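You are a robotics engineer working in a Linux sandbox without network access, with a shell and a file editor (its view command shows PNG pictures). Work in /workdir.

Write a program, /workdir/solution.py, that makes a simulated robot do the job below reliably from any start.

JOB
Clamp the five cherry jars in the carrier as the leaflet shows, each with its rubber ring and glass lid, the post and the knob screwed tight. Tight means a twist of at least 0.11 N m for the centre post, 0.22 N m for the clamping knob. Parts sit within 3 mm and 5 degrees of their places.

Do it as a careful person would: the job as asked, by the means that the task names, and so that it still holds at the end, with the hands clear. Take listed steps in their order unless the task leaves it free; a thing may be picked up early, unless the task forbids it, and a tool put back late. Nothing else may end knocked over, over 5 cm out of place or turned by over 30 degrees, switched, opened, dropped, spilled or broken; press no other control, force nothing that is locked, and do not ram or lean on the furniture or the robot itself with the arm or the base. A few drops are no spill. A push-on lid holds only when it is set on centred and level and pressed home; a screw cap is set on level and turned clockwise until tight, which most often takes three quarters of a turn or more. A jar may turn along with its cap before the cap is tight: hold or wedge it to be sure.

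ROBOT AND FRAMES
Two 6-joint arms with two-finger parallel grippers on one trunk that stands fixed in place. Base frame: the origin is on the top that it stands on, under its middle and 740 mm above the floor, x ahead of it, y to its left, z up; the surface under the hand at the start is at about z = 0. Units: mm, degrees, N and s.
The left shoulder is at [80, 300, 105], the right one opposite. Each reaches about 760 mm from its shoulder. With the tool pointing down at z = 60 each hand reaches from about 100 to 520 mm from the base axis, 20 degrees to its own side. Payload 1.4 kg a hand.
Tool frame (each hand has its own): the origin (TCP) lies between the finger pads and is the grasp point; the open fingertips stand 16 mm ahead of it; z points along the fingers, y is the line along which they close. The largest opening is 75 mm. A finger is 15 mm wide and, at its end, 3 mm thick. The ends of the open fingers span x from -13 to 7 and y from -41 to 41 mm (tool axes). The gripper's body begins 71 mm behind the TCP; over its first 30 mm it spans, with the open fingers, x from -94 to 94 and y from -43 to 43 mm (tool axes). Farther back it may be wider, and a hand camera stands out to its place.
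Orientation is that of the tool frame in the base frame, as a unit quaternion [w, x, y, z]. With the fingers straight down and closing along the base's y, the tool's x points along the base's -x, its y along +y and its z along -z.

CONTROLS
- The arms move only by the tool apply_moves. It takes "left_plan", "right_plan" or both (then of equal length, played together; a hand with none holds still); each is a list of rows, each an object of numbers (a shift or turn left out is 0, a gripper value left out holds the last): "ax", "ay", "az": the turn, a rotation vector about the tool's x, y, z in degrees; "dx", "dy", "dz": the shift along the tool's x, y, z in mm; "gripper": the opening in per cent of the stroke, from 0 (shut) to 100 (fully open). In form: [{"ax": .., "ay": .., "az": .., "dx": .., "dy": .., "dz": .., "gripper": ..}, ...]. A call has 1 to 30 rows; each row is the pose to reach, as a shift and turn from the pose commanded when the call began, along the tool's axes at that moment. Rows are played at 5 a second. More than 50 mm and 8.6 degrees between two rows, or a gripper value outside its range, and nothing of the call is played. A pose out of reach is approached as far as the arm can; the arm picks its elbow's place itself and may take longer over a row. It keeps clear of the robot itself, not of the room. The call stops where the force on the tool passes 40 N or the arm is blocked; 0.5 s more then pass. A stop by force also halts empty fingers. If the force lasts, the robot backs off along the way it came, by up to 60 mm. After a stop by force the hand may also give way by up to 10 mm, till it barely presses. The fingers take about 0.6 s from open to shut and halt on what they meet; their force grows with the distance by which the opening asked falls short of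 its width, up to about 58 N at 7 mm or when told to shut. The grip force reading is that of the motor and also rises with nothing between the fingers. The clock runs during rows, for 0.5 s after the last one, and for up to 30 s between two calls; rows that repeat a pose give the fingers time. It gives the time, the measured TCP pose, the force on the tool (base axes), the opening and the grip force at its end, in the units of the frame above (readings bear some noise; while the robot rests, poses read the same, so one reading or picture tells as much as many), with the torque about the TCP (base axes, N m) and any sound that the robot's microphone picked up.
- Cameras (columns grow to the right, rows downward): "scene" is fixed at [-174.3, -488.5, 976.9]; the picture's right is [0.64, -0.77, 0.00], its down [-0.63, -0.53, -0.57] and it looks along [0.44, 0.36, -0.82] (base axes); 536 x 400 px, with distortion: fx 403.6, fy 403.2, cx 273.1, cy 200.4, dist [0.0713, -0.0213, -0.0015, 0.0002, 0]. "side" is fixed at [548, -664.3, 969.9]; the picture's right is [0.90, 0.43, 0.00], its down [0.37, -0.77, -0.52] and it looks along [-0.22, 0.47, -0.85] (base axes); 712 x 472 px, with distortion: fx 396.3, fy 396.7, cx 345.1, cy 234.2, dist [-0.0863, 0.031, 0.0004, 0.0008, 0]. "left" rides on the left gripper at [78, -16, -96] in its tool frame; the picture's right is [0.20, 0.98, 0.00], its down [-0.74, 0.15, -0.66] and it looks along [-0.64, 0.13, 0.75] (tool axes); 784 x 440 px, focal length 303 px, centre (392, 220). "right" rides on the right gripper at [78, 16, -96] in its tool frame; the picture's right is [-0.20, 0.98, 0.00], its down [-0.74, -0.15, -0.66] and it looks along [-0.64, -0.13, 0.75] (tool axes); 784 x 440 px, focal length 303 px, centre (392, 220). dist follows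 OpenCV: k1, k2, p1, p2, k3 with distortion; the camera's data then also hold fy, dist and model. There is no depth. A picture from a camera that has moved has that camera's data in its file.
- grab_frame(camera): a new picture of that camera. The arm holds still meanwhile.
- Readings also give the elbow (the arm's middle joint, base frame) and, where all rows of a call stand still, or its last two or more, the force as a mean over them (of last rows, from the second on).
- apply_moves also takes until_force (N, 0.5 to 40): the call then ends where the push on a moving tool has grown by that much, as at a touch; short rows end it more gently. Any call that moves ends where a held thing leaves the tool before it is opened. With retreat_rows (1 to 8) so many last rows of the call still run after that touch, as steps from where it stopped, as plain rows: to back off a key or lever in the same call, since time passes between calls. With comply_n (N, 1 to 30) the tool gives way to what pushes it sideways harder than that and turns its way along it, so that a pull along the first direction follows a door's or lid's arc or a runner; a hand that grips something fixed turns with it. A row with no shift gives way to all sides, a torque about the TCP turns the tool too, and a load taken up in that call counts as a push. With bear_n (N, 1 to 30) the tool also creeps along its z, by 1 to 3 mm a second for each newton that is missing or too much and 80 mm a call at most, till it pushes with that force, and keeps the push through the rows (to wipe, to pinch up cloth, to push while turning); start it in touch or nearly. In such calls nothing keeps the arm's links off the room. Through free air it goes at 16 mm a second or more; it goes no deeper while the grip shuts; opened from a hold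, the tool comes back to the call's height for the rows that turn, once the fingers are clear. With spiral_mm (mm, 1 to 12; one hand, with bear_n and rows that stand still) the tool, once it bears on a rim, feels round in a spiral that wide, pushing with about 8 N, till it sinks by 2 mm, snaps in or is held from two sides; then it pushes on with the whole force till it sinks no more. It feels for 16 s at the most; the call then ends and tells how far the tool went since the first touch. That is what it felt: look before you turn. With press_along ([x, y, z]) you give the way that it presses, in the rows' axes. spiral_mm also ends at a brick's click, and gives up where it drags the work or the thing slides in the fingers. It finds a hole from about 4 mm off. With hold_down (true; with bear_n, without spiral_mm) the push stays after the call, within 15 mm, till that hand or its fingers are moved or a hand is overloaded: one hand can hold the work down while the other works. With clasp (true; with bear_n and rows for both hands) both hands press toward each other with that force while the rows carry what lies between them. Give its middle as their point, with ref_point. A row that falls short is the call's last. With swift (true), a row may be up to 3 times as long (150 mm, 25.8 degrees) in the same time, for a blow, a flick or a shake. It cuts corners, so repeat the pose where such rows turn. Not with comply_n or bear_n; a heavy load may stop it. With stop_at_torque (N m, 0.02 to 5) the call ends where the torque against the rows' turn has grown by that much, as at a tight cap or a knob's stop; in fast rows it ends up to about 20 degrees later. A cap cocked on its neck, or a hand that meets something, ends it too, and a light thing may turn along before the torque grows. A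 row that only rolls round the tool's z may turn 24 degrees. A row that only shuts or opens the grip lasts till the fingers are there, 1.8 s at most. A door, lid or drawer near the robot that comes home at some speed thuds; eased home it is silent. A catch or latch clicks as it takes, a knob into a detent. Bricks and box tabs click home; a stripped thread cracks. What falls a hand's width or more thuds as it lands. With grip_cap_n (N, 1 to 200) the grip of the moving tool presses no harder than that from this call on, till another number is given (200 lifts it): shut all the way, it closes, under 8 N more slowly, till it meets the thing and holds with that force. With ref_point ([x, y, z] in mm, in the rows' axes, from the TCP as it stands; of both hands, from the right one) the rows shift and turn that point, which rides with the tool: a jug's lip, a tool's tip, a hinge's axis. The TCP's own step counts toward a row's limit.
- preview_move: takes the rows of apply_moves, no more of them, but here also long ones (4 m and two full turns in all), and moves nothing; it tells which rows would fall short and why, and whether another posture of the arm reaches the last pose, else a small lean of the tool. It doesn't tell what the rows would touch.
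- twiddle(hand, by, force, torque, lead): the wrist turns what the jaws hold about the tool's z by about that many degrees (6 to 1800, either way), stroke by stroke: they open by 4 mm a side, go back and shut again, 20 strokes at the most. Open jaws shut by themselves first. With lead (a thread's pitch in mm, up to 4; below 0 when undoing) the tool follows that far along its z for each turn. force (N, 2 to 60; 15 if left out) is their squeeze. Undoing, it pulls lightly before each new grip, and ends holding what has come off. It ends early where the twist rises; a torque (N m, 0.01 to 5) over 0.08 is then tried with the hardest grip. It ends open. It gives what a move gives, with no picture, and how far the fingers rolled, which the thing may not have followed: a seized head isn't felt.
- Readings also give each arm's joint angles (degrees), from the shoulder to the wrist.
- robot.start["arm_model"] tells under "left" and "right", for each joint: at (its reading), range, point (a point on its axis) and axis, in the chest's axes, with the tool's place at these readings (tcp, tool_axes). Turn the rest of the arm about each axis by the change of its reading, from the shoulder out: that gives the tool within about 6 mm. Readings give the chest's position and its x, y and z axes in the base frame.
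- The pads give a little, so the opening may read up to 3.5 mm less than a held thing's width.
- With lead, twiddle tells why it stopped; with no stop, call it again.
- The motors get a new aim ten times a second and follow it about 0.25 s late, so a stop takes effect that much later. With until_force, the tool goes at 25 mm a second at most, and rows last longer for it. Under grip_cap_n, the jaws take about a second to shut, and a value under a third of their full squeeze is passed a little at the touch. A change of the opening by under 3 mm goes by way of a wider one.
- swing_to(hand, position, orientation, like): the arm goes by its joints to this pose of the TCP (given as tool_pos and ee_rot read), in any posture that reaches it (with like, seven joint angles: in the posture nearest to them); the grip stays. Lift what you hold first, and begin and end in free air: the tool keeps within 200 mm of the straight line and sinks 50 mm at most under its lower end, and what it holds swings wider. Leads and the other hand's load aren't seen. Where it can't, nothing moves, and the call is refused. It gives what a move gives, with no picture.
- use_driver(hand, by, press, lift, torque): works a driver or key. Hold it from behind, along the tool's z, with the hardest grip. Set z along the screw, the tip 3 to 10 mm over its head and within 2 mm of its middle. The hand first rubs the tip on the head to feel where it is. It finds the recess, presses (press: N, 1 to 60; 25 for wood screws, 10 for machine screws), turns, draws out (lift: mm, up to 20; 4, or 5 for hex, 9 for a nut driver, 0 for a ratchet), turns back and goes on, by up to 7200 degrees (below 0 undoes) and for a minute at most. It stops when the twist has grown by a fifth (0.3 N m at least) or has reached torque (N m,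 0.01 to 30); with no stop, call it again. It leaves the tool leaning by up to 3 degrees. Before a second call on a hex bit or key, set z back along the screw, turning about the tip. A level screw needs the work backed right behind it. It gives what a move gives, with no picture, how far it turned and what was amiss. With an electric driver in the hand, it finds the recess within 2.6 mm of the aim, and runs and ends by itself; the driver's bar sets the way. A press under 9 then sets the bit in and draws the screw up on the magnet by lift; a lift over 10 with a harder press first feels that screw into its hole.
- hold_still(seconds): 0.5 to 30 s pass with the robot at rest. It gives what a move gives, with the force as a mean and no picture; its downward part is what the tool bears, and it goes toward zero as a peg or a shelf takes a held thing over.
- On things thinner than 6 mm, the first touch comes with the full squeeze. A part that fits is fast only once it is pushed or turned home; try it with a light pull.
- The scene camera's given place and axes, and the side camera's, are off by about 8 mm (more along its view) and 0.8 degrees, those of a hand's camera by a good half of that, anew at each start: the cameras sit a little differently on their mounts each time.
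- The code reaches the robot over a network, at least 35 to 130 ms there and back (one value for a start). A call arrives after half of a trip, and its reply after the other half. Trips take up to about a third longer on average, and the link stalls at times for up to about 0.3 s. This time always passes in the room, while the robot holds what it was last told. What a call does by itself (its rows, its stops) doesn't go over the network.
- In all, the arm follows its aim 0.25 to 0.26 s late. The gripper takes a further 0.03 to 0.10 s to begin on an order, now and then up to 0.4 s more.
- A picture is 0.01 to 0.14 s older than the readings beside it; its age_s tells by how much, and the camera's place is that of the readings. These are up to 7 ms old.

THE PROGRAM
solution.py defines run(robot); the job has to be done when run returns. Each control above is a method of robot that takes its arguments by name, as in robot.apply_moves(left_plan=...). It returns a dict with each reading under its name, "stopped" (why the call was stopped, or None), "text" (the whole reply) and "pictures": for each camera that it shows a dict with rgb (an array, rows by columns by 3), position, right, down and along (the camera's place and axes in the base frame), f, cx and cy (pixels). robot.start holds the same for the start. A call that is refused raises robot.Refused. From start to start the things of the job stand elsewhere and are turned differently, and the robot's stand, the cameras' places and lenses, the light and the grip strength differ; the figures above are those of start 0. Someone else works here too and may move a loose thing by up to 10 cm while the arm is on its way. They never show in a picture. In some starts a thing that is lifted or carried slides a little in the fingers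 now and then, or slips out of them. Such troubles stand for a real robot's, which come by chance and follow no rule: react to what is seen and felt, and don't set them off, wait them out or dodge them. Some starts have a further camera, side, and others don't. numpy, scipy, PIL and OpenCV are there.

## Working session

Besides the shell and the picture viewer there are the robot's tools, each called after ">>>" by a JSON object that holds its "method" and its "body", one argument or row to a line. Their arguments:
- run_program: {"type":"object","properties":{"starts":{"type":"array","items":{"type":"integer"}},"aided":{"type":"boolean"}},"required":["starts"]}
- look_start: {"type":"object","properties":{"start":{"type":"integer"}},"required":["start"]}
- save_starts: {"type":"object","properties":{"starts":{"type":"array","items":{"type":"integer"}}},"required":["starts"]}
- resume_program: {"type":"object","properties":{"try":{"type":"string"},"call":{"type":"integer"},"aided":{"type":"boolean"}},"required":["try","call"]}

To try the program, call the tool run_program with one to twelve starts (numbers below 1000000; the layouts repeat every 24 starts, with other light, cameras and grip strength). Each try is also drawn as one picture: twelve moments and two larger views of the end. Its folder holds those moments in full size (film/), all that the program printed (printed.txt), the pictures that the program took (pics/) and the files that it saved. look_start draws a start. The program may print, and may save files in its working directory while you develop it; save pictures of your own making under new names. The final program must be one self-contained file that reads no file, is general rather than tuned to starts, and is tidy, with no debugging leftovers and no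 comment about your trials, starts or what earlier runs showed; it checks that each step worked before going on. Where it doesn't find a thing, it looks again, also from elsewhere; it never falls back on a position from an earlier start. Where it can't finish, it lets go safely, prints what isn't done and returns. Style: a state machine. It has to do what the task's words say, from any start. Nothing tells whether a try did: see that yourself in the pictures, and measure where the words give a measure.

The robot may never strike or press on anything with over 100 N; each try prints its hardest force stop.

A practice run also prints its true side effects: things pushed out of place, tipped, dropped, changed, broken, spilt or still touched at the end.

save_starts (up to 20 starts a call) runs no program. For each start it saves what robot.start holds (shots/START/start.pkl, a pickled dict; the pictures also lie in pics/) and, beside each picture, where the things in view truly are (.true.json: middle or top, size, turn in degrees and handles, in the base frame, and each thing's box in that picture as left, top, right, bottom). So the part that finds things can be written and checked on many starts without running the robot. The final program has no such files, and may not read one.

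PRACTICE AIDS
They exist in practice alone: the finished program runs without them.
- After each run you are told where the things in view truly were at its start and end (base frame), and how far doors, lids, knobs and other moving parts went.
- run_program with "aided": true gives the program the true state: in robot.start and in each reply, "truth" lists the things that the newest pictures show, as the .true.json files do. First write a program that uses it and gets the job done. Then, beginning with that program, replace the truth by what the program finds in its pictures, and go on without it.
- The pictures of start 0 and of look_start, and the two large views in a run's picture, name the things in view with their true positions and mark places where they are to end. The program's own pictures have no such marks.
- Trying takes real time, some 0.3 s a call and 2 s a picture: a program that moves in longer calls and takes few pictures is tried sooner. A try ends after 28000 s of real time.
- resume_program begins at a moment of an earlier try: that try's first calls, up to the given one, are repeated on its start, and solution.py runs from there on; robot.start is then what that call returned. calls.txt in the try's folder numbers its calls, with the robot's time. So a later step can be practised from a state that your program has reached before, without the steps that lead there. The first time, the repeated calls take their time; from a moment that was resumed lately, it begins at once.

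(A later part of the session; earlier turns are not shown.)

```bash
cd /workdir && cat src/g_room.py src/h_body.py src/i_grasp.py
```

```text
# ---------------------------------------------------------------- keeping clear of the room

OPEN = 75.
# Sections of a finger: place along the tool, rear edge, thickness.
FINGER_SECTIONS = [(16, -4.4, 2.8), (9, -11, 4), (2, -17, 5), (-5, -23, 6.3), (-11, -29, 7.4), (-24, -40, 12.5),
                   (-36, -53, 17.5), (-48, -70, 22.5), (-60, -94, 24.3), (-72, -94, 24.3)]
FINGER = np.array([[x, y, z] for z, rear, thick in FINGER_SECTIONS
                   for x in np.linspace(rear, 7, 2 + int((7 - rear) / 13)) for y in (0, thick)])
BODY_BALLS = np.array([[x, y, -86, 15] for x in (-78, -55, -32, -9) for y in (-32, 0, 32)]
                      + [[-44, 0, z, 36] for z in (-112, -140, -166)])
CAMERA_BALLS = np.array([[x, y, -11, 13] for x in (-12, 12) for y in (-12, 12)] + [[0, 34, -22, 11], [0, 58, -30, 11]])
MAST = [0, 0, 58, 1500]
MIRRORED = {"right": np.ones(6), "left": np.array([-1., 1, 1, 1, -1, -1])}
PARKED = {hand: signs * [-45, -15, 80, 70, 0, 0] for hand, signs in MIRRORED.items()}


def hand_balls(hand):
    """Balls (centre and radius, tool frame) that cover a gripper's body and camera."""
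    return np.vstack([BODY_BALLS, np.c_[apply(nominal_mount(hand), CAMERA_BALLS[:, :3]), CAMERA_BALLS[:, 3]]])


def arm_balls(arm, q):
    """Centres and radii of balls that cover an arm, fingers aside."""
    frames = arm.true_links(q)
    shoulder, elbow, wrist = (frame[..., None, :3, 3] for frame in frames[1:4])
    hand = hand_balls(arm.hand)
    along = np.array([0, .25, .5, .75, 1])[:, None]
    centres = [apply(frames[6], hand[:, :3]), frames[4][..., None, :3, 3], elbow + (wrist - elbow) * along,
               shoulder + (elbow - shoulder) * along[2:4]]
    return np.concatenate(centres, -2), np.r_[hand[:, 3], 42, 52, 38, 38, 38, 48, 42, 42]


def finger_points(gap):
    return np.vstack([(FINGER + [0, gap / 2, 0]) * [1, side, 1] for side in (1, -1)])


def skin(kind):
    """Points on the rims of a kind's columns."""
    return np.array([[*(polar(radius, angle) + [x, y]), z] for x, y, radius, top in COLUMNS[kind]
                     for angle in np.linspace(0, 360, 3 + int(radius / 2.5), endpoint=False)
                     for z in np.linspace(0, top, 1 + int(top / 30 + .75))])


def columns_of(kind, pose):
    """Upright columns (x, y, radius, top) that cover a thing at this pose."""
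    if tilt_of(pose) > 12:
        points = apply(pose, skin(kind))
        return np.c_[points[:, :2], np.full(len(points), 5), points[:, 2]]
    columns = np.array(COLUMNS[kind], float)
    tops = apply(pose, columns[:, [0, 1, 3]])
    return np.c_[tops[:, :2], columns[:, 2], tops[:, 2]]


def to_columns(points, columns):
    """Distance from each point to the nearest column."""
    low, high = np.nanmin(points, (0, 1)) - 110, np.nanmax(points, (0, 1)) + 110
    near = ((columns[:, :2] + columns[:, 2:3] > low[:2]) & (columns[:, :2] - columns[:, 2:3] < high[:2])).all(1)
    x, y, radius, top = columns[near & (columns[:, 3] > low[2])].T.astype(np.float32)
    points = points.astype(np.float32)
    out = np.hypot(points[..., :1] - x, points[..., 1:2] - y) - radius
    over = points[..., 2:] - top
    return np.where((out > 0) & (over > 0), np.hypot(out, over), np.maximum(out, over)).min(-1, initial=110)


class Room:
    """What one arm has to keep clear of while the other is parked.

    Fingers and load may touch the snug things, and then the table too.
    """

    def __init__(self, scene, arm, gap=None, snug=(), gone=(), empty=False):
        self.arm, self.snug = arm, bool(snug)
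        self.points = finger_points(arm.gap if gap is None else gap)
        load = None if empty else arm.held
        self.level = load.local if load and load.kind == "jar" else None
        if load:
            self.points = np.vstack([self.points, apply(load.local, skin(load.kind))])
        things = [thing for thing in scene.things if thing.kind in COLUMNS and thing is not arm.held and thing not in gone]
        columns = {thing: columns_of(thing.kind, thing.pose) for thing in things}
        other = scene.arms[OTHER[arm.hand]]
        fixed = np.vstack([MAST, [*base_of(other.hand)[:2], 55, 140], scene.rack])
        self.everything = np.vstack([fixed, *columns.values()])
        self.others = np.vstack([fixed[:2] if snug else fixed, [*base_of(arm.hand)[:2], 45, 130],
                                 *[columns[thing] for thing in things if thing not in snug]])
        self.leaflet, self.wall = scene.leaflet, scene.wall()
        centres, radii = arm_balls(other, PARKED[other.hand])
        fingers = apply(other.true_pose(PARKED[other.hand]), np.array([[-10., 0, -25]]))
        self.other_arm = np.vstack([centres, fingers]), np.r_[radii, 60]

    def to_furniture(self, points):
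        distance = self.wall - points[..., 0]
        if self.leaflet is not None:
            distance = np.minimum(distance, to_easel(self.leaflet, points))
        centres, radii = self.other_arm
        near = norm(centres - points.mean(-2, keepdims=True)).min(0) < 450
        if near.any():
            apart = norm(points[..., ::3, None, :] - centres[near]) - radii[near] - 25
            distance[..., ::3] = np.minimum(distance[..., ::3], apart.min(-1))
        return distance

    def clearance(self, qs):
        """Least distance to anything for each set of joint angles; far below zero beyond the joints' range."""
        qs = np.reshape(qs, (-1, 6))
        result, valid = np.full(len(qs), -99.), joint_room(qs) > 0
        if valid.any():
            centres, radii = arm_balls(self.arm, qs[valid])
            body = np.minimum.reduce([to_columns(centres, self.everything), centres[..., 2],
                                      self.to_furniture(centres)]) - radii
            points = apply(self.arm.true_pose(qs[valid]), self.points)
            tips = np.minimum.reduce([to_columns(points, self.others), points[..., 2] + 50 * self.snug,
                                      self.to_furniture(points)])
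            result[valid] = np.minimum(body.min(1), tips.min(1))
        return result

    def levelled(self, qs):
        """The same postures, but with a held jar kept upright."""
        if self.level is None:
            return qs
        load = self.arm.true_pose(qs) @ self.level
        return self.arm.joints_for(shift(*load[:, :3, 3].T) @ turn(Z, yaw_of(load)) @ inv(self.level))

    def headroom(self, qs, ends):
        """Height of fingers and load over a jar that might stand anywhere but near the ends of the way."""
        poses = self.arm.true_pose(qs)
        away = norm(poses[:, None, :2, 3] - self.arm.true_pose(ends)[:, :2, 3]).min(1)
        return apply(poses, self.points)[..., 2].min(1) + 15 - np.clip(away - 30, 0, HEIGHT["jar"])

    def line(self, a, b):
        qs = np.linspace(a, b, 3 + int(effort(a, b) / 14))
        qs[1:-1] = self.levelled(qs[1:-1])
        return qs

    def vias(self, a, b, count):
        """Postures to pass through: above and beside both ends, and high ones between them."""
        rng = np.random.default_rng(count)
        steps = np.array([[0, 0, z] for z in (15, 35, 60, 95)]
                         + [[*polar(r, angle), z] for angle in range(0, 360, 45) for r, z in ((60, 10), (110, 45))])
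        near = [self.arm.joints_for(shift(*steps.T) @ self.arm.true_pose(q)) for q in (a, b)]
        between = a + (b - a) * rng.uniform(0, 1, (count, 1)) + rng.normal(0, 1, (count, 6)) * [14, 16, 14, 14, 10, 20]
        between = np.clip(between - [0, 12, 0, 4, 0, 0], Q_LOW + 4, Q_HIGH - 4)
        qs = np.vstack(near + [self.levelled(between)])
        clear = self.clearance(qs) * (joint_room(qs) > 1)
        return qs[(clear > 15) | (clear > 3) & (np.arange(len(qs)) < 2 * len(steps))]

    def route(self, a, b):
        """Postures from a to b with as much room as a short way allows, or None. Ways are checked only as needed."""
        least = min(5, *(self.clearance([a, b]) - 1.5))
        for count in (30, 120):
            nodes = np.vstack([a, b, self.vias(a, b, count)])
            cost, checked = effort(nodes[:, None], nodes[None]) * 1.25 + 25, set()
            while len(checked) < 5 * count:
                total, previous = dijkstra(cost, indices=1, return_predecessors=True)
                if not np.isfinite(total[0]):
                    break
                path = [0]
                while path[-1] != 1:
                    path.append(previous[path[-1]])
                fresh = [edge for edge in zip(path, path[1:]) if edge not in checked]
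                if not fresh:
                    return np.vstack([a] + [self.line(nodes[i], nodes[j])[1:] for i, j in zip(path, path[1:])])
                for i, j in fresh:
                    qs = self.line(nodes[i], nodes[j])
                    clear, high = self.clearance(qs), np.nan_to_num(self.headroom(qs, nodes[:2]))
                    risk = 12 * np.exp(-np.maximum(clear, 0) / 9) + 2 * ramp(high, 35, 0)
                    price = effort(nodes[i], nodes[j]) * (1 + risk.mean()) + 25
                    cost[i, j] = cost[j, i] = price if clear[1:-1].min() > least else np.inf
                    checked.add((i, j))
        return None


def effort(a, b):
    """About how far the hand's parts travel between two postures."""
    return norm((a - b) * [7, 7, 6, 4, 3, 2])


# ---------------------------------------------------------------- moving

ROW_KEYS = ("dx", "dy", "dz", "ax", "ay", "az")


class Trouble(Exception):
    """A step did not go as planned."""


def paced(hand, qs, steps):
    """Rows along a run of postures, each at most its step (mm) long, with a gentle start and end."""
    if not np.isfinite(qs).all():
        raise Trouble("a pose is out of reach")
    poses = forward(hand, qs)
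    moves = vector_of(inv(poses[:-1]) @ poses[1:])
    steps = np.broadcast_to(steps, len(qs))
    lengths = np.maximum(norm(moves[:, :3]), 5.6 * norm(moves[:, 3:])) / np.minimum(steps[:-1], steps[1:])
    along = np.r_[0, np.cumsum(lengths + 1e-6)]
    weights = np.ones(int(along[-1]) + 3)
    weights[[0, -2, -1]] = .5, .5, 0
    stops = np.cumsum(weights) / weights.sum() * along[-1]
    return np.stack([np.interp(stops, along, joint) for joint in qs.T], 1)


class Body:
    """The robot's controls, in terms of where the tools truly are."""

    def __init__(self, robot, scene):
        self.robot, self.scene = robot, scene
        self.take(robot.start)

    def take(self, reply):
        self.reply = reply
        for hand, arm in self.scene.arms.items():
            read = shift(*reply[hand + "_tool_pos"])
            read[:3, :3] = Rotation.from_quat(np.roll(reply[hand + "_ee_rot"], -1)).as_matrix()
            arm.moved_to(inverse(hand, read))
            arm.gap = reply[hand + "_finger_gap"]
        return reply

    def attempt(self, arm, qs, gap=None, **options):
        """Play one row for each posture and return why that was stopped, if it was.

        The rows count from the measured pose, which takes out any lasting lag of the soft joints.
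        """
        aim = forward(arm.hand, arm.q)
        for start in range(0, len(qs), 30):
            poses = forward(arm.hand, qs[start:start + 30])
            rows = [dict(zip(ROW_KEYS, map(float, step))) for step in vector_of(inv(aim) @ poses)]
            if gap is not None:
                rows = [dict(row, gripper=min(100 * gap / OPEN, 100.)) for row in rows]
            try:
                stopped = self.take(self.robot.apply_moves(**{arm.hand + "_plan": rows}, **options))["stopped"]
            except self.robot.Refused as refusal:
                raise Trouble(f"a move was refused: {refusal}")
            if stopped:
                return stopped
            aim = poses[-1]
        return None

    def play(self, arm, qs, gap=None, **options):
        stopped = self.attempt(arm, qs, gap, **options)
        if stopped:
            raise Trouble(stopped)

    def glide(self, arm, pose, step=15.):
        """Move the tool in a straight line."""
        start = arm.pose
        way = difference(pose, start)
        qs = arm.joints_for(np.array([nudged(start, part * way) for part in np.linspace(0, 1, 9)]))
        self.play(arm, paced(arm.hand, qs, step))

    def settle(self, arm, pose, within, tries=2):
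        """Correct the tool's place while the readings put it more than so many mm off."""
        for _ in range(tries):
            if norm(difference(pose, arm.pose)[:3]) > within:
                self.glide(arm, pose)

    def sweep(self, arm, goal):
        """Go straight to a posture, high above the table."""
        self.play(arm, paced(arm.hand, np.linspace(arm.q, goal, 20), 44))

    def travel(self, arm, goal, short=0., gap=None):
        """Go to a posture by a clear way, or stop so far short of it."""
        room = Room(self.scene, arm, gap=max(gap or 0, arm.gap))
        qs = room.route(arm.q, goal) if np.isfinite(goal).all() else None
        if qs is None:
            raise Trouble("there is no clear way")
        if short:
            left = norm(forward(arm.hand, qs)[:, :3, 3] - forward(arm.hand, goal)[:3, 3]) + effort(qs, goal) / 4
            qs = qs[:max(np.argmax(left < 1.25 * short), 1)]
        if len(qs) > 1:
            self.play(arm, paced(arm.hand, qs, np.clip(room.clearance(qs), 10, 30 if arm.held else 42)), gap)

    def rise(self, arm, height):
        """Go up as far as may be, leaning within the plane of the fingers where the joints need that."""
        leans = turn(Y, np.array([0.] if arm.held else [0, 7, -7, 14, -14, 22, -22]))
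        ends = (shift(z=height * np.array([1, .75, .5, .25]))[:, None] @ arm.pose @ leans).reshape(-1, 4, 4)
        qs, room = arm.joints_for(ends), Room(self.scene, arm)
        fine = (joint_room(qs) > 1) & (room.clearance(qs) > min(room.clearance(arm.q)[0] - 3, 3))
        fine = fine if fine.any() else joint_room(qs) > 0
        if fine.any():
            self.glide(arm, ends[fine.argmax()], 9)

    def grip(self, arm, gap, force=200.):
        self.attempt(arm, np.tile(arm.q, (2, 1)), gap, grip_cap_n=force)

    def shoot(self, arm):
        return self.robot.grab_frame(camera=arm.hand)["pictures"][arm.hand]["rgb"]


# ---------------------------------------------------------------- choosing grasps

class Grip(NamedTuple):
    width: float    # of the part between the pads
    tip: float      # height of the lowest fingertip over the part's underside
    depth: float    # where along the fingers the part's axis crosses the pads
    force: float
    over: float     # height of the hand above its grasp before it comes down
    lift: float     # straight up after the grasp
    mouth: float    # height above its place at which the part first meets what it fits on


GRIPS = {"post": Grip(18.5, 55, 3, 200, 25, 26, 6),
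         "jar": Grip(56, 36, 4, 40, 48, 25, 14),
         "ring": Grip(5.5, .2, 14.5, 10, 25, 20, 7),
         "lid": Grip(56.6, 2.5, 11, 25, 28, 20, 7),
         "star": Grip(27, 8, 8, 40, 32, 20, 39),
         "washer": Grip(24, 2, 11.5, 25, 28, 20, 19),
         "knob": Grip(35.5, 10, 8, 40, 30, 20, 9)}
HOVER, ASKEW = 6., 4.5
YAW_STEP = 7.2
YAWS, PITCHES = np.arange(0, 360, YAW_STEP), np.array([-20., -10, 0, 8, 16, 24, 31, 38, 45, 52])
# A ring is held by its wall, and hooked over a jar's neck at a slant.
WALL, SLANT, NECK = 25.75, 8., 9.


class Place(NamedTuple):
    """Where a part is to be put, in the frame of its holder (None for a halfway stop on the table)."""
    holder: Thing
    local: np.ndarray

    @property
    def pose(self):
        return self.local if self.holder is None else self.holder.pose @ self.local


class Plan(NamedTuple):
    merit: float
    arm: Arm
    thing: Thing
    grasp: np.ndarray
    place: Place


def grasp_of(kind, yaw, pitch, aside=0.):
    """Tool pose in a part's frame: the pads stay upright while the hand leans forward by pitch."""
    grip, (cosine, sine) = GRIPS[kind], polar(1, pitch)
    ahead = .06 * pitch
    height = grip.tip + (16 - grip.depth) * cosine + np.maximum((7 - ahead) * sine, (-4.4 - ahead) * sine)
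    return turn(Z, yaw) @ shift(0, aside, height) @ turn(Y, -pitch) @ DOWN @ shift(-ahead, 0, -grip.depth)


def all_grasps(kind):
    """Table of grasps, with a column for each yaw."""
    return np.vstack([grasp_of(kind, *np.meshgrid(YAWS, PITCHES), aside) for aside in ((WALL, -WALL) if kind == "ring" else (0,))])


def fingertip(grasps):
    return apply(grasps, np.array([[0, 0, 15.]]))[..., 0, :]


def steadiness(kind):
    """Upright grasps are the surest."""
    return 1 / (1 + (tilt_of(all_grasps(kind) @ DOWN) / 35) ** 2)


def yaw_merits(kind):
    """The fingers go beside a ring's tab and on the post's flats."""
    if kind == "ring":
        away = np.abs(bearing(fingertip(all_grasps(kind))))
        return (away > 36) * (1 - .1 * (away < 140))
    return 1 - .5 * (np.abs(wrap(YAWS - 30, 60)) > 12) * (kind == "post")


def landing(kind, place, grasps):
    """Tool poses that leave a part at a place; a ring's far side hangs low while the fingers are just over the neck."""
    if kind != "ring" or place.holder is None:
        return place.pose @ grasps
    towards = turn(Z, bearing(fingertip(grasps)))
    slanted = towards @ shift(WALL) @ turn(Y, -SLANT) @ shift(-WALL) @ inv(towards) @ grasps
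    return place.pose @ shift(z=NECK - apply(slanted, finger_points(GRIPS[kind].width))[..., 2].min(-1)) @ slanted


def turns_of(kind):
    """The turns with which a part is equally right in its place."""
    return {"ring": YAWS[:1], "star": YAWS[::10]}.get(kind, YAWS)


def approach_gap(kind):
    return min(GRIPS[kind].width + (14 if kind == "ring" else 24), OPEN)


def release_gap(kind):
    return GRIPS[kind].width + 10


def resting(pose):
    """The pose in which a thing is grasped: upright, unless it is clearly askew."""
    return pose if tilt_of(pose) > ASKEW else upright(pose[:3, 3], yaw_of(pose))


def merits(room, tools, heights):
    """How well, from 0 to 1, the arm fits at each tool pose and so far above it."""
    qs = room.arm.joints_for(shift(z=np.array(heights, float))[:, None] @ tools.reshape(-1, 4, 4))
    slack = joint_room(qs).min(0)
    result, reached = np.zeros(len(slack)), slack > 1.5
    if reached.any():
        clear = room.clearance(qs[:, reached]).reshape(len(heights), -1).min(0)
        result[reached] = (clear > 1.5) * (1 - np.exp(-np.abs(clear) / 8)) * (1 - np.exp(-slack[reached] / 4))
    return result.reshape(tools.shape[:-2])


def room_at(scene, arm, thing, pose, gap):
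    """The room around a hand that takes or leaves a thing at a pose."""
    snug = [other for other in scene.things if other is thing or norm((other.at - pose[:3, 3])[:2]) < 15]
    return Room(scene, arm, gap, snug, gone=[thing], empty=True)


def pick_merits(scene, arm, thing, pose):
    grip, room = GRIPS[thing.kind], room_at(scene, arm, thing, pose, approach_gap(thing.kind))
    tools = resting(pose) @ all_grasps(thing.kind)
    return merits(room, tools, (0, grip.lift, grip.over)) * (fingertip(tools)[..., 2] >= np.percentile(fingertip(tools)[..., 2], 70) if thing.kind == "ring" and tilt_of(pose) > ASKEW else 1)


def place_merits(scene, arm, thing, place, grasps):
    top = HOVER + 2 + GRIPS[thing.kind].mouth * (place.holder is not None)
    room = room_at(scene, arm, thing, place.pose, release_gap(thing.kind))
    return merits(room, landing(thing.kind, place, grasps), (0, top / 2, top))


def best_turn(kind, table):
    """A table of grasp merits at a place, given that the part may be turned as suits the grasp."""
    return np.max([np.roll(table, -round(angle / YAW_STEP), 1) for angle in turns_of(kind)], 0)


def best_plan(table, arm, thing, place):
    index = np.unravel_index(table.argmax(), table.shape)
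    return Plan(table[index], arm, thing, all_grasps(thing.kind)[index], place)


def free_spots(scene, thing, target):
    """A few bare spots on the table that suit the arms nearest to a thing and to its target."""
    grid = np.reshape(np.meshgrid(np.arange(130., 450, 20), np.arange(-460., 461, 20), [0.]), (3, -1)).T
    columns = np.vstack([MAST, scene.rack] + [columns_of(other.kind, other.pose) for other in scene.things if other is not thing])
    room = np.minimum(to_columns(grid[None], columns)[0], to_easel(scene.leaflet, grid)) - RADIUS[thing.kind]
    cost = 400 * np.exp(-room / 25)
    for point in (thing.at, target):
        base = min(map(base_of, SIDE), key=lambda base: norm(base - point))
        cost += np.abs(norm((grid - base)[:, :2]) - 300)
    for _ in range(4):
        best = cost.argmin()
        if room[best] > 12:
            yield grid[best]
        cost[norm(grid - grid[best]) < 90] = np.inf


def relay_plan(scene, thing, picks, seats):
    """The best way to bring a thing to a spot on the table from where it can go on to its place."""
    kind, plans = thing.kind, []
    for spot in free_spots(scene, thing, scene.one("carrier").at):
        there = {arm: pick_merits(scene, arm, thing, upright(spot)) for arm in picks}
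        for steps, yaw in enumerate(YAWS[:len(YAWS) // len(turns_of(kind))]):
            turned = {arm: np.roll(table, -steps, 1) for arm, table in there.items()}
            onward = max((turned[arm] * yaw_merits(kind) * seats[arm]).max() for arm in seats)
            plans += [best_plan(picks[arm] * best_turn(kind, turned[arm]) * steadiness(kind) ** .2 * onward * (.1 if kind == "post" else .55),
                                arm, thing, Place(None, upright(spot, yaw))) for arm in picks]
    return plans


def plan_for(scene, things, places):
    """Arm, thing and grasp for the hardest of some places, or None."""
    kind, arms = things[0].kind, scene.arms.values()
    choices = [{arm: steadiness(kind) * best_turn(kind, place_merits(scene, arm, things[0], place, all_grasps(kind)))
                for arm in arms} for place in places]
    place, seats = min(zip(places, choices), key=lambda choice: max(table.max() for table in choice[1].values()))
    picks = {thing: {arm: pick_merits(scene, arm, thing, thing.pose) * yaw_merits(kind) for arm in arms} for thing in things}
    plans = [best_plan(picks[thing][arm] * seats[arm], arm, thing, place) for thing in things for arm in arms]
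    if max(plan.merit for plan in plans) < .5:
        thing = max(things, key=lambda thing: max((table * steadiness(kind)).max() for table in picks[thing].values()))
        plans += relay_plan(scene, thing, picks[thing], seats)
    plan = max(plans, key=lambda plan: plan.merit)
    return plan if plan.merit > 0 else None


def halfway_stop(scene, arm, thing):
    """The best spot on the table to put a thing down as it is held, or None."""
    places = [Place(None, upright(spot, yaw)) for spot in free_spots(scene, thing, scene.one("carrier").at) for yaw in YAWS[::5]]
    worth = [place_merits(scene, arm, thing, place, inv(thing.local)) for place in places]
    return places[np.argmax(worth)] if any(worth) else None


def lookout(scene, spot, yaw):
    """Arm and posture that show a spot on the table from above, if may be with the hand at this yaw."""
    tools = shift(*spot) @ all_grasps("jar") @ shift(z=-130)
    liking = steadiness("jar") * (2 + np.cos(np.radians(YAWS - yaw)))
    tables = {arm: merits(Room(scene, arm), tools, [0]) * liking for arm in scene.arms.values()}
    arm = max(tables, key=lambda arm: tables[arm].max())
    return arm, arm.joints_for(tools.reshape(-1, 4, 4)[tables[arm].argmax()])


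class Stroke(NamedTuple):
    """How an arm turns a screwed part: its grasp, and the hand's yaws at which a stroke may begin and end."""
    merit: float
    arm: Arm
    grasp: np.ndarray
    first: float
    last: float


def stroke_for(scene, thing):
    """The arm and lean that give the longest stroke."""
    kind, strokes = thing.kind, []
    for arm in scene.arms.values():
        room = room_at(scene, arm, thing, thing.pose, release_gap(kind) + 4)
        table = merits(room, upright(thing.at) @ all_grasps(kind), (-2 * (kind == "knob"), 0))
        entry = merits(room, upright(thing.at) @ all_grasps(kind), (GRIPS[kind].over * .6,)) > 0
        for steps in range(3, 28):
            window = np.min([np.roll(table, step, 1) for step in range(steps + 1)], 0) * entry
            worth = np.minimum(window, .45) * steadiness(kind) * (steps if kind == "knob" else min(steps, 9) + steps / 2)
            pitch, yaw = np.unravel_index(worth.argmax(), worth.shape)
            strokes.append(Stroke(worth.max(), arm, grasp_of(kind, 0., PITCHES[pitch]), YAWS[yaw], YAWS[yaw] - steps * YAW_STEP))
    return max(strokes, key=lambda stroke: stroke.merit)
```

```bash
cd /workdir && cat dev/hook.py dev/x.py dev/build.py dev/tr.py dev/slides.py dev/show.py tmp/h2.py; ls runs runs/019_start33 | head -120
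```

```text
# ================= DEV HOOKS =================
import pickle, time, os, io, traceback, gzip
np.set_printoptions(precision=1, suppress=True, linewidth=170)
class _P(pickle.Pickler):
    def persistent_id(s, o):
        if isinstance(o, type) and o.__name__ in ('Scene','Belief','Arm','Thing','Body','Job','Plan','Place','Grip','State','Stroke') : return o.__name__
        if isinstance(o, Counted): return 'ROBOT'
class _U(pickle.Unpickler):
    def persistent_load(s, n): return globals().get(n)
def dump(o, f):
    with open(f, 'wb') as h: _P(h).dump(o)
def undump(f): return _U(open(f, 'rb')).load()
Thing.placed = False
JOB = None; VERBOSE = 1
def fmt(v, d=1): return '[' + ' '.join(f'{x:.{d}f}' for x in np.ravel(v)) + ']'
def rel():
    j = JOB
    if j is None or j.arm is None or j.thing is None or j.thing not in j.scene.things: return ''
    if j.statename in ('approach', 'grasp') and j.arm.held is None: return 'hand' + fmt(difference(j.arm.pose, j.taking()))
    if j.statename in ('straddle', 'tighten'):
        c = j.thing.parent; d = inv(upright(j.thing.at)) @ j.arm.pose @ inv(j.stroke.grasp)
        return f'hand{fmt(d[:3, 3])} yaw {yaw_of(d):.0f} z {j.thing.local[2, 3]:.1f} carrier{fmt([*c.at[:2], yaw_of(c.pose)])}'
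    if j.place is None or j.statename == 'search': return ''
    T = inv(j.place.pose) @ j.thing.pose
    return 'rel' + fmt(T[:3, 3]) + f' tilt {tilt_of(T):.1f} yaw {yaw_of(T):.0f}'
class Counted:
    def __init__(s, r, n=0): s.r = r; s.n = n; s.start = r.start; s.Refused = r.Refused; s.last = r.start; s.log = []; s.truth = r.start.get('truth'); s.kw = None
    def __getattr__(s, k):
        f = getattr(s.r, k)
        def g(**kw):
            out = f(**kw); s.n += 1
            if k != 'grab_frame': s.last = out; s.kw = kw
            s.truth = out.get('truth') or s.truth
            s.log.append((s.n, k, kw, {a: b for a, b in out.items() if a != 'pictures'}))
            return out
        return g
def _wrap_epoch(name):
    f = getattr(Thing, name)
    def g(s, *a, **k):
        s.epoch = getattr(s, 'epoch', 0) + 1; s.uid = getattr(s, 'uid', None) or time.time_ns()
        return f(s, *a, **k)
    setattr(Thing, name, g)
_wrap_epoch('put'); _wrap_epoch('loosen')
def note(*a):
    with open('trace.txt', 'a') as f: print(*a, file=f)
_take = Body.take
def take(s, r):
    out = _take(s, r)
    if JOB is not None and JOB.arm is not None and getattr(s.robot, 'kw', None):
        h = JOB.arm.hand; kw = s.robot.kw; s.robot.kw = None
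        more = ' | '.join(l for l in r['text'].split('\n') if not l.startswith(('left_', 'right_', 'chest', 'time', 'stopped', 'left joints', 'right joints', 'truth')))
        note(' ', s.robot.n, f"{len(kw.get(h + '_plan', []))}r", rel(), 'F' + fmt(r[h + '_force'], 0), f"Tz {r[h + '_ft_torque'][2]:.2f} gap {r[h + '_finger_gap']:.1f}/{r[h + '_gripper_force']:.0f}",
             *[k for k in kw if k not in (h + '_plan', 'grip_cap_n')], ('STOP ' + r['stopped'][:110]) if r['stopped'] else '', more[:200])
    return out
Body.take = take
_picture_of = Scene.picture_of
def picture_of(s, arm, shot):
    if JOB is not None and s.leaflet is not None:
        small = cv2.imencode('.png', shot, [cv2.IMWRITE_PNG_COMPRESSION, 1])[1]
        dump((s, arm.hand, small, JOB.statename + ' ' + (JOB.thing.kind if JOB.thing else '')), f'look{JOB.body.robot.n:04d}.pkl')
    return _picture_of(s, arm, shot)
Scene.picture_of = picture_of
_look = Job.look
def look(s, *a, **k):
    out = _look(s, *a, **k)
    t = s.thing
    note(' ', s.body.robot.n, 'LOOK', 'seen' if t is not None and t.seen else 'UNSEEN', rel(), ''.join(u.kind[0].upper() if u.placed else u.kind[0] for u in s.scene.things if u.seen), 'inhand' + fmt(vector_of(t.local @ s.grasp_pose)) if t is not None and t is s.arm.held else '')
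    return out
Job.look = look
_step = Job.step
STOP = lambda job, state: False
def step(s, state):
    global JOB
    JOB = s; s.statename = state.value; n = s.body.robot.n
    if state.value != 'survey':
        dump((s, n, state.value), f'ck{n:04d}_{state.value}.pkl')
        if STOP(s, state): note('STOPPED AT', n, state.value); return None
    t = s.thing
    more = ''
    if state.value == 'tighten': more = f"{s.arm.hand} pitch {np.degrees(np.arccos(-s.stroke.grasp[2, 2])):.0f} {s.stroke.first:.0f}..{s.stroke.last:.0f}"
    if state.value == 'approach':
        g = s.grasp_pose; more = f"{s.arm.hand} at {fmt(t.at, 0)} pitch {np.degrees(np.arccos(-g[2, 2])):.0f} -> {'SPOT' if s.place.holder is None else ''}{fmt(s.place.pose[:3, 3], 0)}"
    note(n, state.value.upper(), t.kind if t and state.value != 'choose' else '', more, f"t={s.body.reply['time']:.0f} cpu={time.process_time():.0f}")
    try: return _step(s, state)
    except Trouble as e: note('TROUBLE', e); raise
Job.step = step
def truth_of(kind):
    return ' '.join(f"{fmt(t['centre'], 0)}y{t['yaw']:.0f}t{t['tilt']:.0f}" for t in JOB.body.robot.truth or [] if kind in t['name'] and norm(np.array(t['centre'][:2]) - JOB.thing.at[:2]) < 30)
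def launch(robot, ck=None, state=None, prepare=None):
    if ck is None: job, state = Job(Counted(robot)), State.SURVEY
    else:
        job, n, name = undump('/workdir/runs/' + ck); job.body.robot = Counted(robot, n); job.body.take(robot.start); state = State(state or name)
    if prepare: prepare(job)
    try: job.run(state)
    except Exception: note(traceback.format_exc()); print(traceback.format_exc()[-600:])
    finally: pickle.dump(job.body.robot.log, open('log.pkl', 'wb'))
def run(robot): launch(robot)
def run(robot):
    global JOB
    start={50:33,-98:27}[int(robot.start['truth'][0]['centre'][1])]
    job,n,_=undump(f'/workdir/runs/017_start{start}/ck0044_choose.pkl'); job.body.robot=Counted(robot,n); job.body.take(robot.start); JOB=job
    sc,b=job.scene,job.body
    GRIPS['ring']=Grip(5.5,-.5,14,8,25,20,8)
    try:
      jars=[j for j in sc.all('jar')]; 
      for trial,(force,tilt,off) in enumerate([(8,0,(0,0)),(20,8,(0,0)),(8,8,(1.5,0)),(8,0,(1.2,0))]):
        best=None
        for t in [t for t in sc.all('ring') if not t.placed]:
            arm=sc.arms['left']
            for side in (1,-1):
              for phi in (180,150,210,45,-45):
                g=turn(Z,phi)@shift(25.75)@turn(Z,90*side)@grasp_of('ring',0.,0.)
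                m=merits(room_at(sc,arm,t,t.pose,24),(t.pose@g)[None],(0,20,30))[0]
                if best is None or m>best[0]: best=(m,t,g)
        m,t,g=best; job.use(arm); job.thing,job.grasp_pose,job.place=t,g,Place(None,t.pose)
        note('TRIAL',force,tilt,off)
        job.step(State.APPROACH); job.statename='grasp'
        for h in (10,0): b.glide(arm,job.taking(h),8); job.look(t)
        b.settle(arm,job.taking(),1)
        b.grip(arm,0,force)
        t.put(inv(arm.pose)@t.pose,[1,1,.8,4,2,3],arm); arm.held=t
        b.rise(arm,20); job.look(t)
        best=None
        for jar in jars:
            for yaw in range(0,360,30):
                pl=Place(jar,shift(z=65)@turn(Z,yaw))
                m=place_merits(sc,arm,t,pl,(pl.pose@inv(t.local))[None])[0]
                if best is None or m>best[0]: best=(m,pl)
        job.place=best[1]; jars.remove(best[1].holder); job.turn=0; job.statename='carry'
        for short in (90,0):
            b.travel(arm,job.highest(job.placing,22,35),short); job.look(t)
        phi=bearing(inv(t.local)[:3,3]+inv(t.local)[:3,2]*14)
        def hook(h,out): return job.place.pose@turn(Z,phi)@shift(25.75-out,off[0],h)@turn(Y,-tilt)@shift(-25.75)@turn(Z,-phi)@inv(t.local)
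        for h,out in ((22,0),(14,1.5*(tilt>0)),(10.5,1.5*(tilt>0))):
            b.glide(arm,hook(h,out),4); job.look(t)
        if tilt: b.glide(arm,hook(10,-1),3); job.look(t)
        b.grip(arm,16); t.put(job.place.local@shift(z=1),[1,1,3,3,3,3],job.place.holder); arm.held=None
        b.rise(arm,25); job.look(t); t.placed=True
        note(truth_of('ring')); note(truth_of('cherry'))
    except Exception: note(traceback.format_exc())
    pickle.dump(b.robot.log,open('log.pkl','wb'))
import sys,glob
parts=sorted(glob.glob('/workdir/src/*.py'))
parts.insert(2,'/workdir/dev/dims.py') if not glob.glob('/workdir/src/c_*.py') else None
parts+=['/workdir/'+a for a in sys.argv[1:]]
s=''.join(open(p).read().rstrip('\n')+'\n' for p in parts)
compile(s,'solution.py','exec'); open('/workdir/solution.py','w').write(s); print(len(s.splitlines()),'lines')
import sys,glob,re
run=glob.glob(f'/workdir/runs/{sys.argv[1]}*')[0]; lo,hi=map(int,sys.argv[2].split('-')); on=False
for l in open(run+'/trace.txt'):
    m=re.match(r'\s*(\d+) ',l)
    if m: on=lo<=int(m[1])<=hi
    if on: print(re.sub(r' +',' ',re.sub(r'stopped in row|; the commanded pose.*| cpu=\d+|stop_at_torque','',l.rstrip()))[:170])
import sys,glob,re,numpy as np
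for run in sorted(glob.glob(f'/workdir/runs/{sys.argv[1]}*')):
    last=None; kind=''
    for l in open(run+'/trace.txt'):
        m=re.match(r'\d+ ([A-Z]+) (\w*)',l)
        if m:
            st=m[1]; kind=m[2] or kind
            if st=='GRASP': last=np.zeros(6); first=True
        m=re.match(r'\s*(\d+) LOOK (\w+).*inhand\[(.*)\]',l)
        if m:
            v=np.array(m[3].split(),float); d=v-last
            if kind not in sys.argv[2:] and (np.abs(d[:3]).max()>(2.5 if first else 1.2) or np.abs(d[3:]).max()>(4 if first else 2)) : print(run[-2:],m[1],st,kind,m[2],'first' if first else '',d.round(1))
            last=v; first=False
        if 'left the tool' in l: print(run[-2:],kind,st,l[:60].strip(),'LEFT')
exec(open('dev/load.py').read())
def replay(f,scale=1,box=(0,0,784,440),do=True,raw=False):
    sc,h,s,tag=undump(f)[:4]; s=unpack(s); arm=sc.arms[h]; pic=sc.picture_of(arm,s)
    if do: sc.follow(arm,pic)
    x0,y0,x1,y1=box; im=cv2.resize(s,None,fx=scale,fy=scale,interpolation=cv2.INTER_CUBIC)
    view=inv(arm.pose@arm.mount)
    for t in sc.things*(not raw):
        T=view@t.pose
        if T[2,3]<-50 or norm(T[:3,3])>500: continue
        o=Outline(pic,t.kind,T,[(u.kind,view@u.pose) for u in sc.things if u is not t and norm(u.at-t.at)<150])
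        if len(o.points): draw(im,o,scale,(0,255,255) if t.seen else (255,0,255))
    return lab(im[int(y0*scale):int(y1*scale),int(x0*scale):int(x1*scale)],f'{f[-8:-4]} {tag}')
if __name__=='__main__':
    run=glob.glob(f'runs/{sys.argv[1]}*')[0]; fs=sorted(glob.glob(run+'/look*.pkl'))
    a=sys.argv[2]; raw='r' in a; a=a.strip('r')
    if '-' in a: lo,hi=map(int,a.split('-')); fs=[f for f in fs if lo<=int(f[-8:-4])<=hi]
    elif a!='all': fs=[f for f in fs if int(f[-8:-4]) in map(int,a.split(','))]
    scale=float(sys.argv[3]) if len(sys.argv)>3 else 1; box=eval(sys.argv[4]) if len(sys.argv)>4 else (150,0,650,400)
    sheet([replay(f,scale,box,raw=raw) for f in fs],max(int(1620/((box[2]-box[0])*scale)),1),'tmp/a.png'); print([f[-8:-4] for f in fs])
exec(open('dev/load.py').read())
from collections import defaultdict
FIRST,BLUR,SPREAD,K=eval(sys.argv[1])
rng=np.random.default_rng(1)
R=defaultdict(list)
sets=[('019_start33',166,181),('019_start33',724,820),('019_start24',162,196),('019_start27',150,234),('019_start37',190,305),('019_start33',56,70),('019_start33',950,1073),('019_start33',1305,1350)]
t0=time.time(); cnt=0
for run,lo,hi in sets:
  for f in sorted(glob.glob(f'runs/{run}/look*.pkl'))[::2]:
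    n=int(f[-8:-4])
    if not lo<=n<=hi or run[-2:]=='37' and 204<n<270: continue
    sc,h,s,tag=undump(f)[:4]; arm=sc.arms[h]; t=arm.held
    if t is None: continue
    pic=sc.picture_of(arm,unpack(s))
    cov=sc.belief.spread(sc.link(arm,t))
    a=sc.fit(arm,pic,t.kind,t.pose,cov+t.noise([.5,.2,.5,.3,.5,.3]),t)
    good=t.local@pose_of(a.step)
    for k in range(2):
        p=rng.normal(size=6)*[1.5,0,2,0,4,0]+[0,0,-2,0,0,0]
        L=pose_of(p)@good; old=t.local; t.local=L
        A=adjoint(inv(L)); W=A@np.diag(np.square([2,.4,3.5,1,6,1]))@A.T
        nar=sc.fit(arm,pic,t.kind,t.pose,cov,t)
        fits=[sc.fit(arm,pic,t.kind,t.pose,cov+W,t,seed) for seed in range(K)]; cnt+=K
        def err(b):
            if not b.in_view: return 99
            d=inv(good)@L@pose_of(b.step); return max(norm(d[:2,3]),abs(d[2,3])/2,tilt_of(d)/2.5)
        best=max(fits,key=lambda f:f.edge+f.agreement-.01*f.surprise**2)
        R[t.kind].append([err(fits[0]),err(best),err(nar),a.edge+a.agreement,best.edge+best.agreement,nar.edge+nar.agreement])
        t.local=old
print(sys.argv[1],f'{(time.time()-t0)/cnt*1000:.0f} ms')
for k,v in R.items():
    v=np.array(v); ok=v[:,1]<1; nb=v[:,2]>1
    print(' ',k,len(v),'first',(v[:,0]<1).mean().round(2),'best',ok.mean().round(2),np.percentile(v[:,1],[50,90,100]),'true',np.percentile(v[:,3],[0,50]),'best-true',np.percentile(v[:,4]-v[:,3],[0,50,100]),'gain',np.percentile((v[:,4]-v[:,5])[nb&ok],[0,10,50]) if (nb&ok).any() else '')
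runs:
003_start0
004_start0
005_start0
007_start0
007_start3
008_start0
008_start3
009_start24
009_start27
009_start28
009_start29
009_start30
009_start33
009_start37
009_start38
009_start40
009_start42
009_start44
009_start46
010_start0
011_start0
012_start0
013_start0
013_start33
014_start33
015_start0
015_start33
016_start0
017_start27
017_start33
018_start33
019_start24
019_start27
019_start33
019_start37

runs/019_start33:
calls.txt
ck0044_approach.pkl
ck0044_choose.pkl
ck0048_grasp.pkl
ck0057_carry.pkl
ck0064_seat.pkl
ck0068_release.pkl
ck0070_check.pkl
ck0071_choose.pkl
ck0071_straddle.pkl
ck0076_tighten.pkl
ck0093_recover.pkl
ck0096_choose.pkl
ck0096_straddle.pkl
ck0101_tighten.pkl
ck0112_recover.pkl
ck0115_choose.pkl
ck0115_straddle.pkl
ck0120_tighten.pkl
ck0125_recover.pkl
ck0128_choose.pkl
ck0128_straddle.pkl
ck0133_tighten.pkl
ck0157_approach.pkl
ck0157_choose.pkl
ck0161_grasp.pkl
ck0168_carry.pkl
ck0175_seat.pkl
ck0181_release.pkl
ck0183_check.pkl
ck0184_approach.pkl
ck0184_choose.pkl
ck0187_grasp.pkl
ck0194_carry.pkl
ck0199_seat.pkl
ck0264_recover.pkl
ck0266_carry.pkl
ck0271_seat.pkl
ck0339_recover.pkl
ck0341_carry.pkl
ck0346_seat.pkl
ck0415_recover.pkl
ck0417_carry.pkl
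ck0423_seat.pkl
ck0426_release.pkl
ck0428_check.pkl
ck0429_approach.pkl
ck0429_choose.pkl
ck0432_grasp.pkl
ck0441_carry.pkl
ck0447_seat.pkl
ck0516_recover.pkl
ck0518_carry.pkl
ck0523_seat.pkl
ck0589_recover.pkl
ck0591_carry.pkl
ck0596_seat.pkl
ck0664_recover.pkl
ck0666_carry.pkl
ck0673_seat.pkl
ck0679_release.pkl
ck0681_check.pkl
ck0682_approach.pkl
ck0682_choose.pkl
ck0685_grasp.pkl
ck0692_carry.pkl
ck0699_seat.pkl
ck0710_release.pkl
ck0712_check.pkl
ck0713_approach.pkl
ck0713_choose.pkl
ck0717_grasp.pkl
ck0724_carry.pkl
ck0730_seat.pkl
ck0736_release.pkl
ck0738_check.pkl
ck0741_approach.pkl
ck0741_choose.pkl
ck0745_grasp.pkl
ck0752_carry.pkl
ck0759_seat.pkl
ck0764_release.pkl
```

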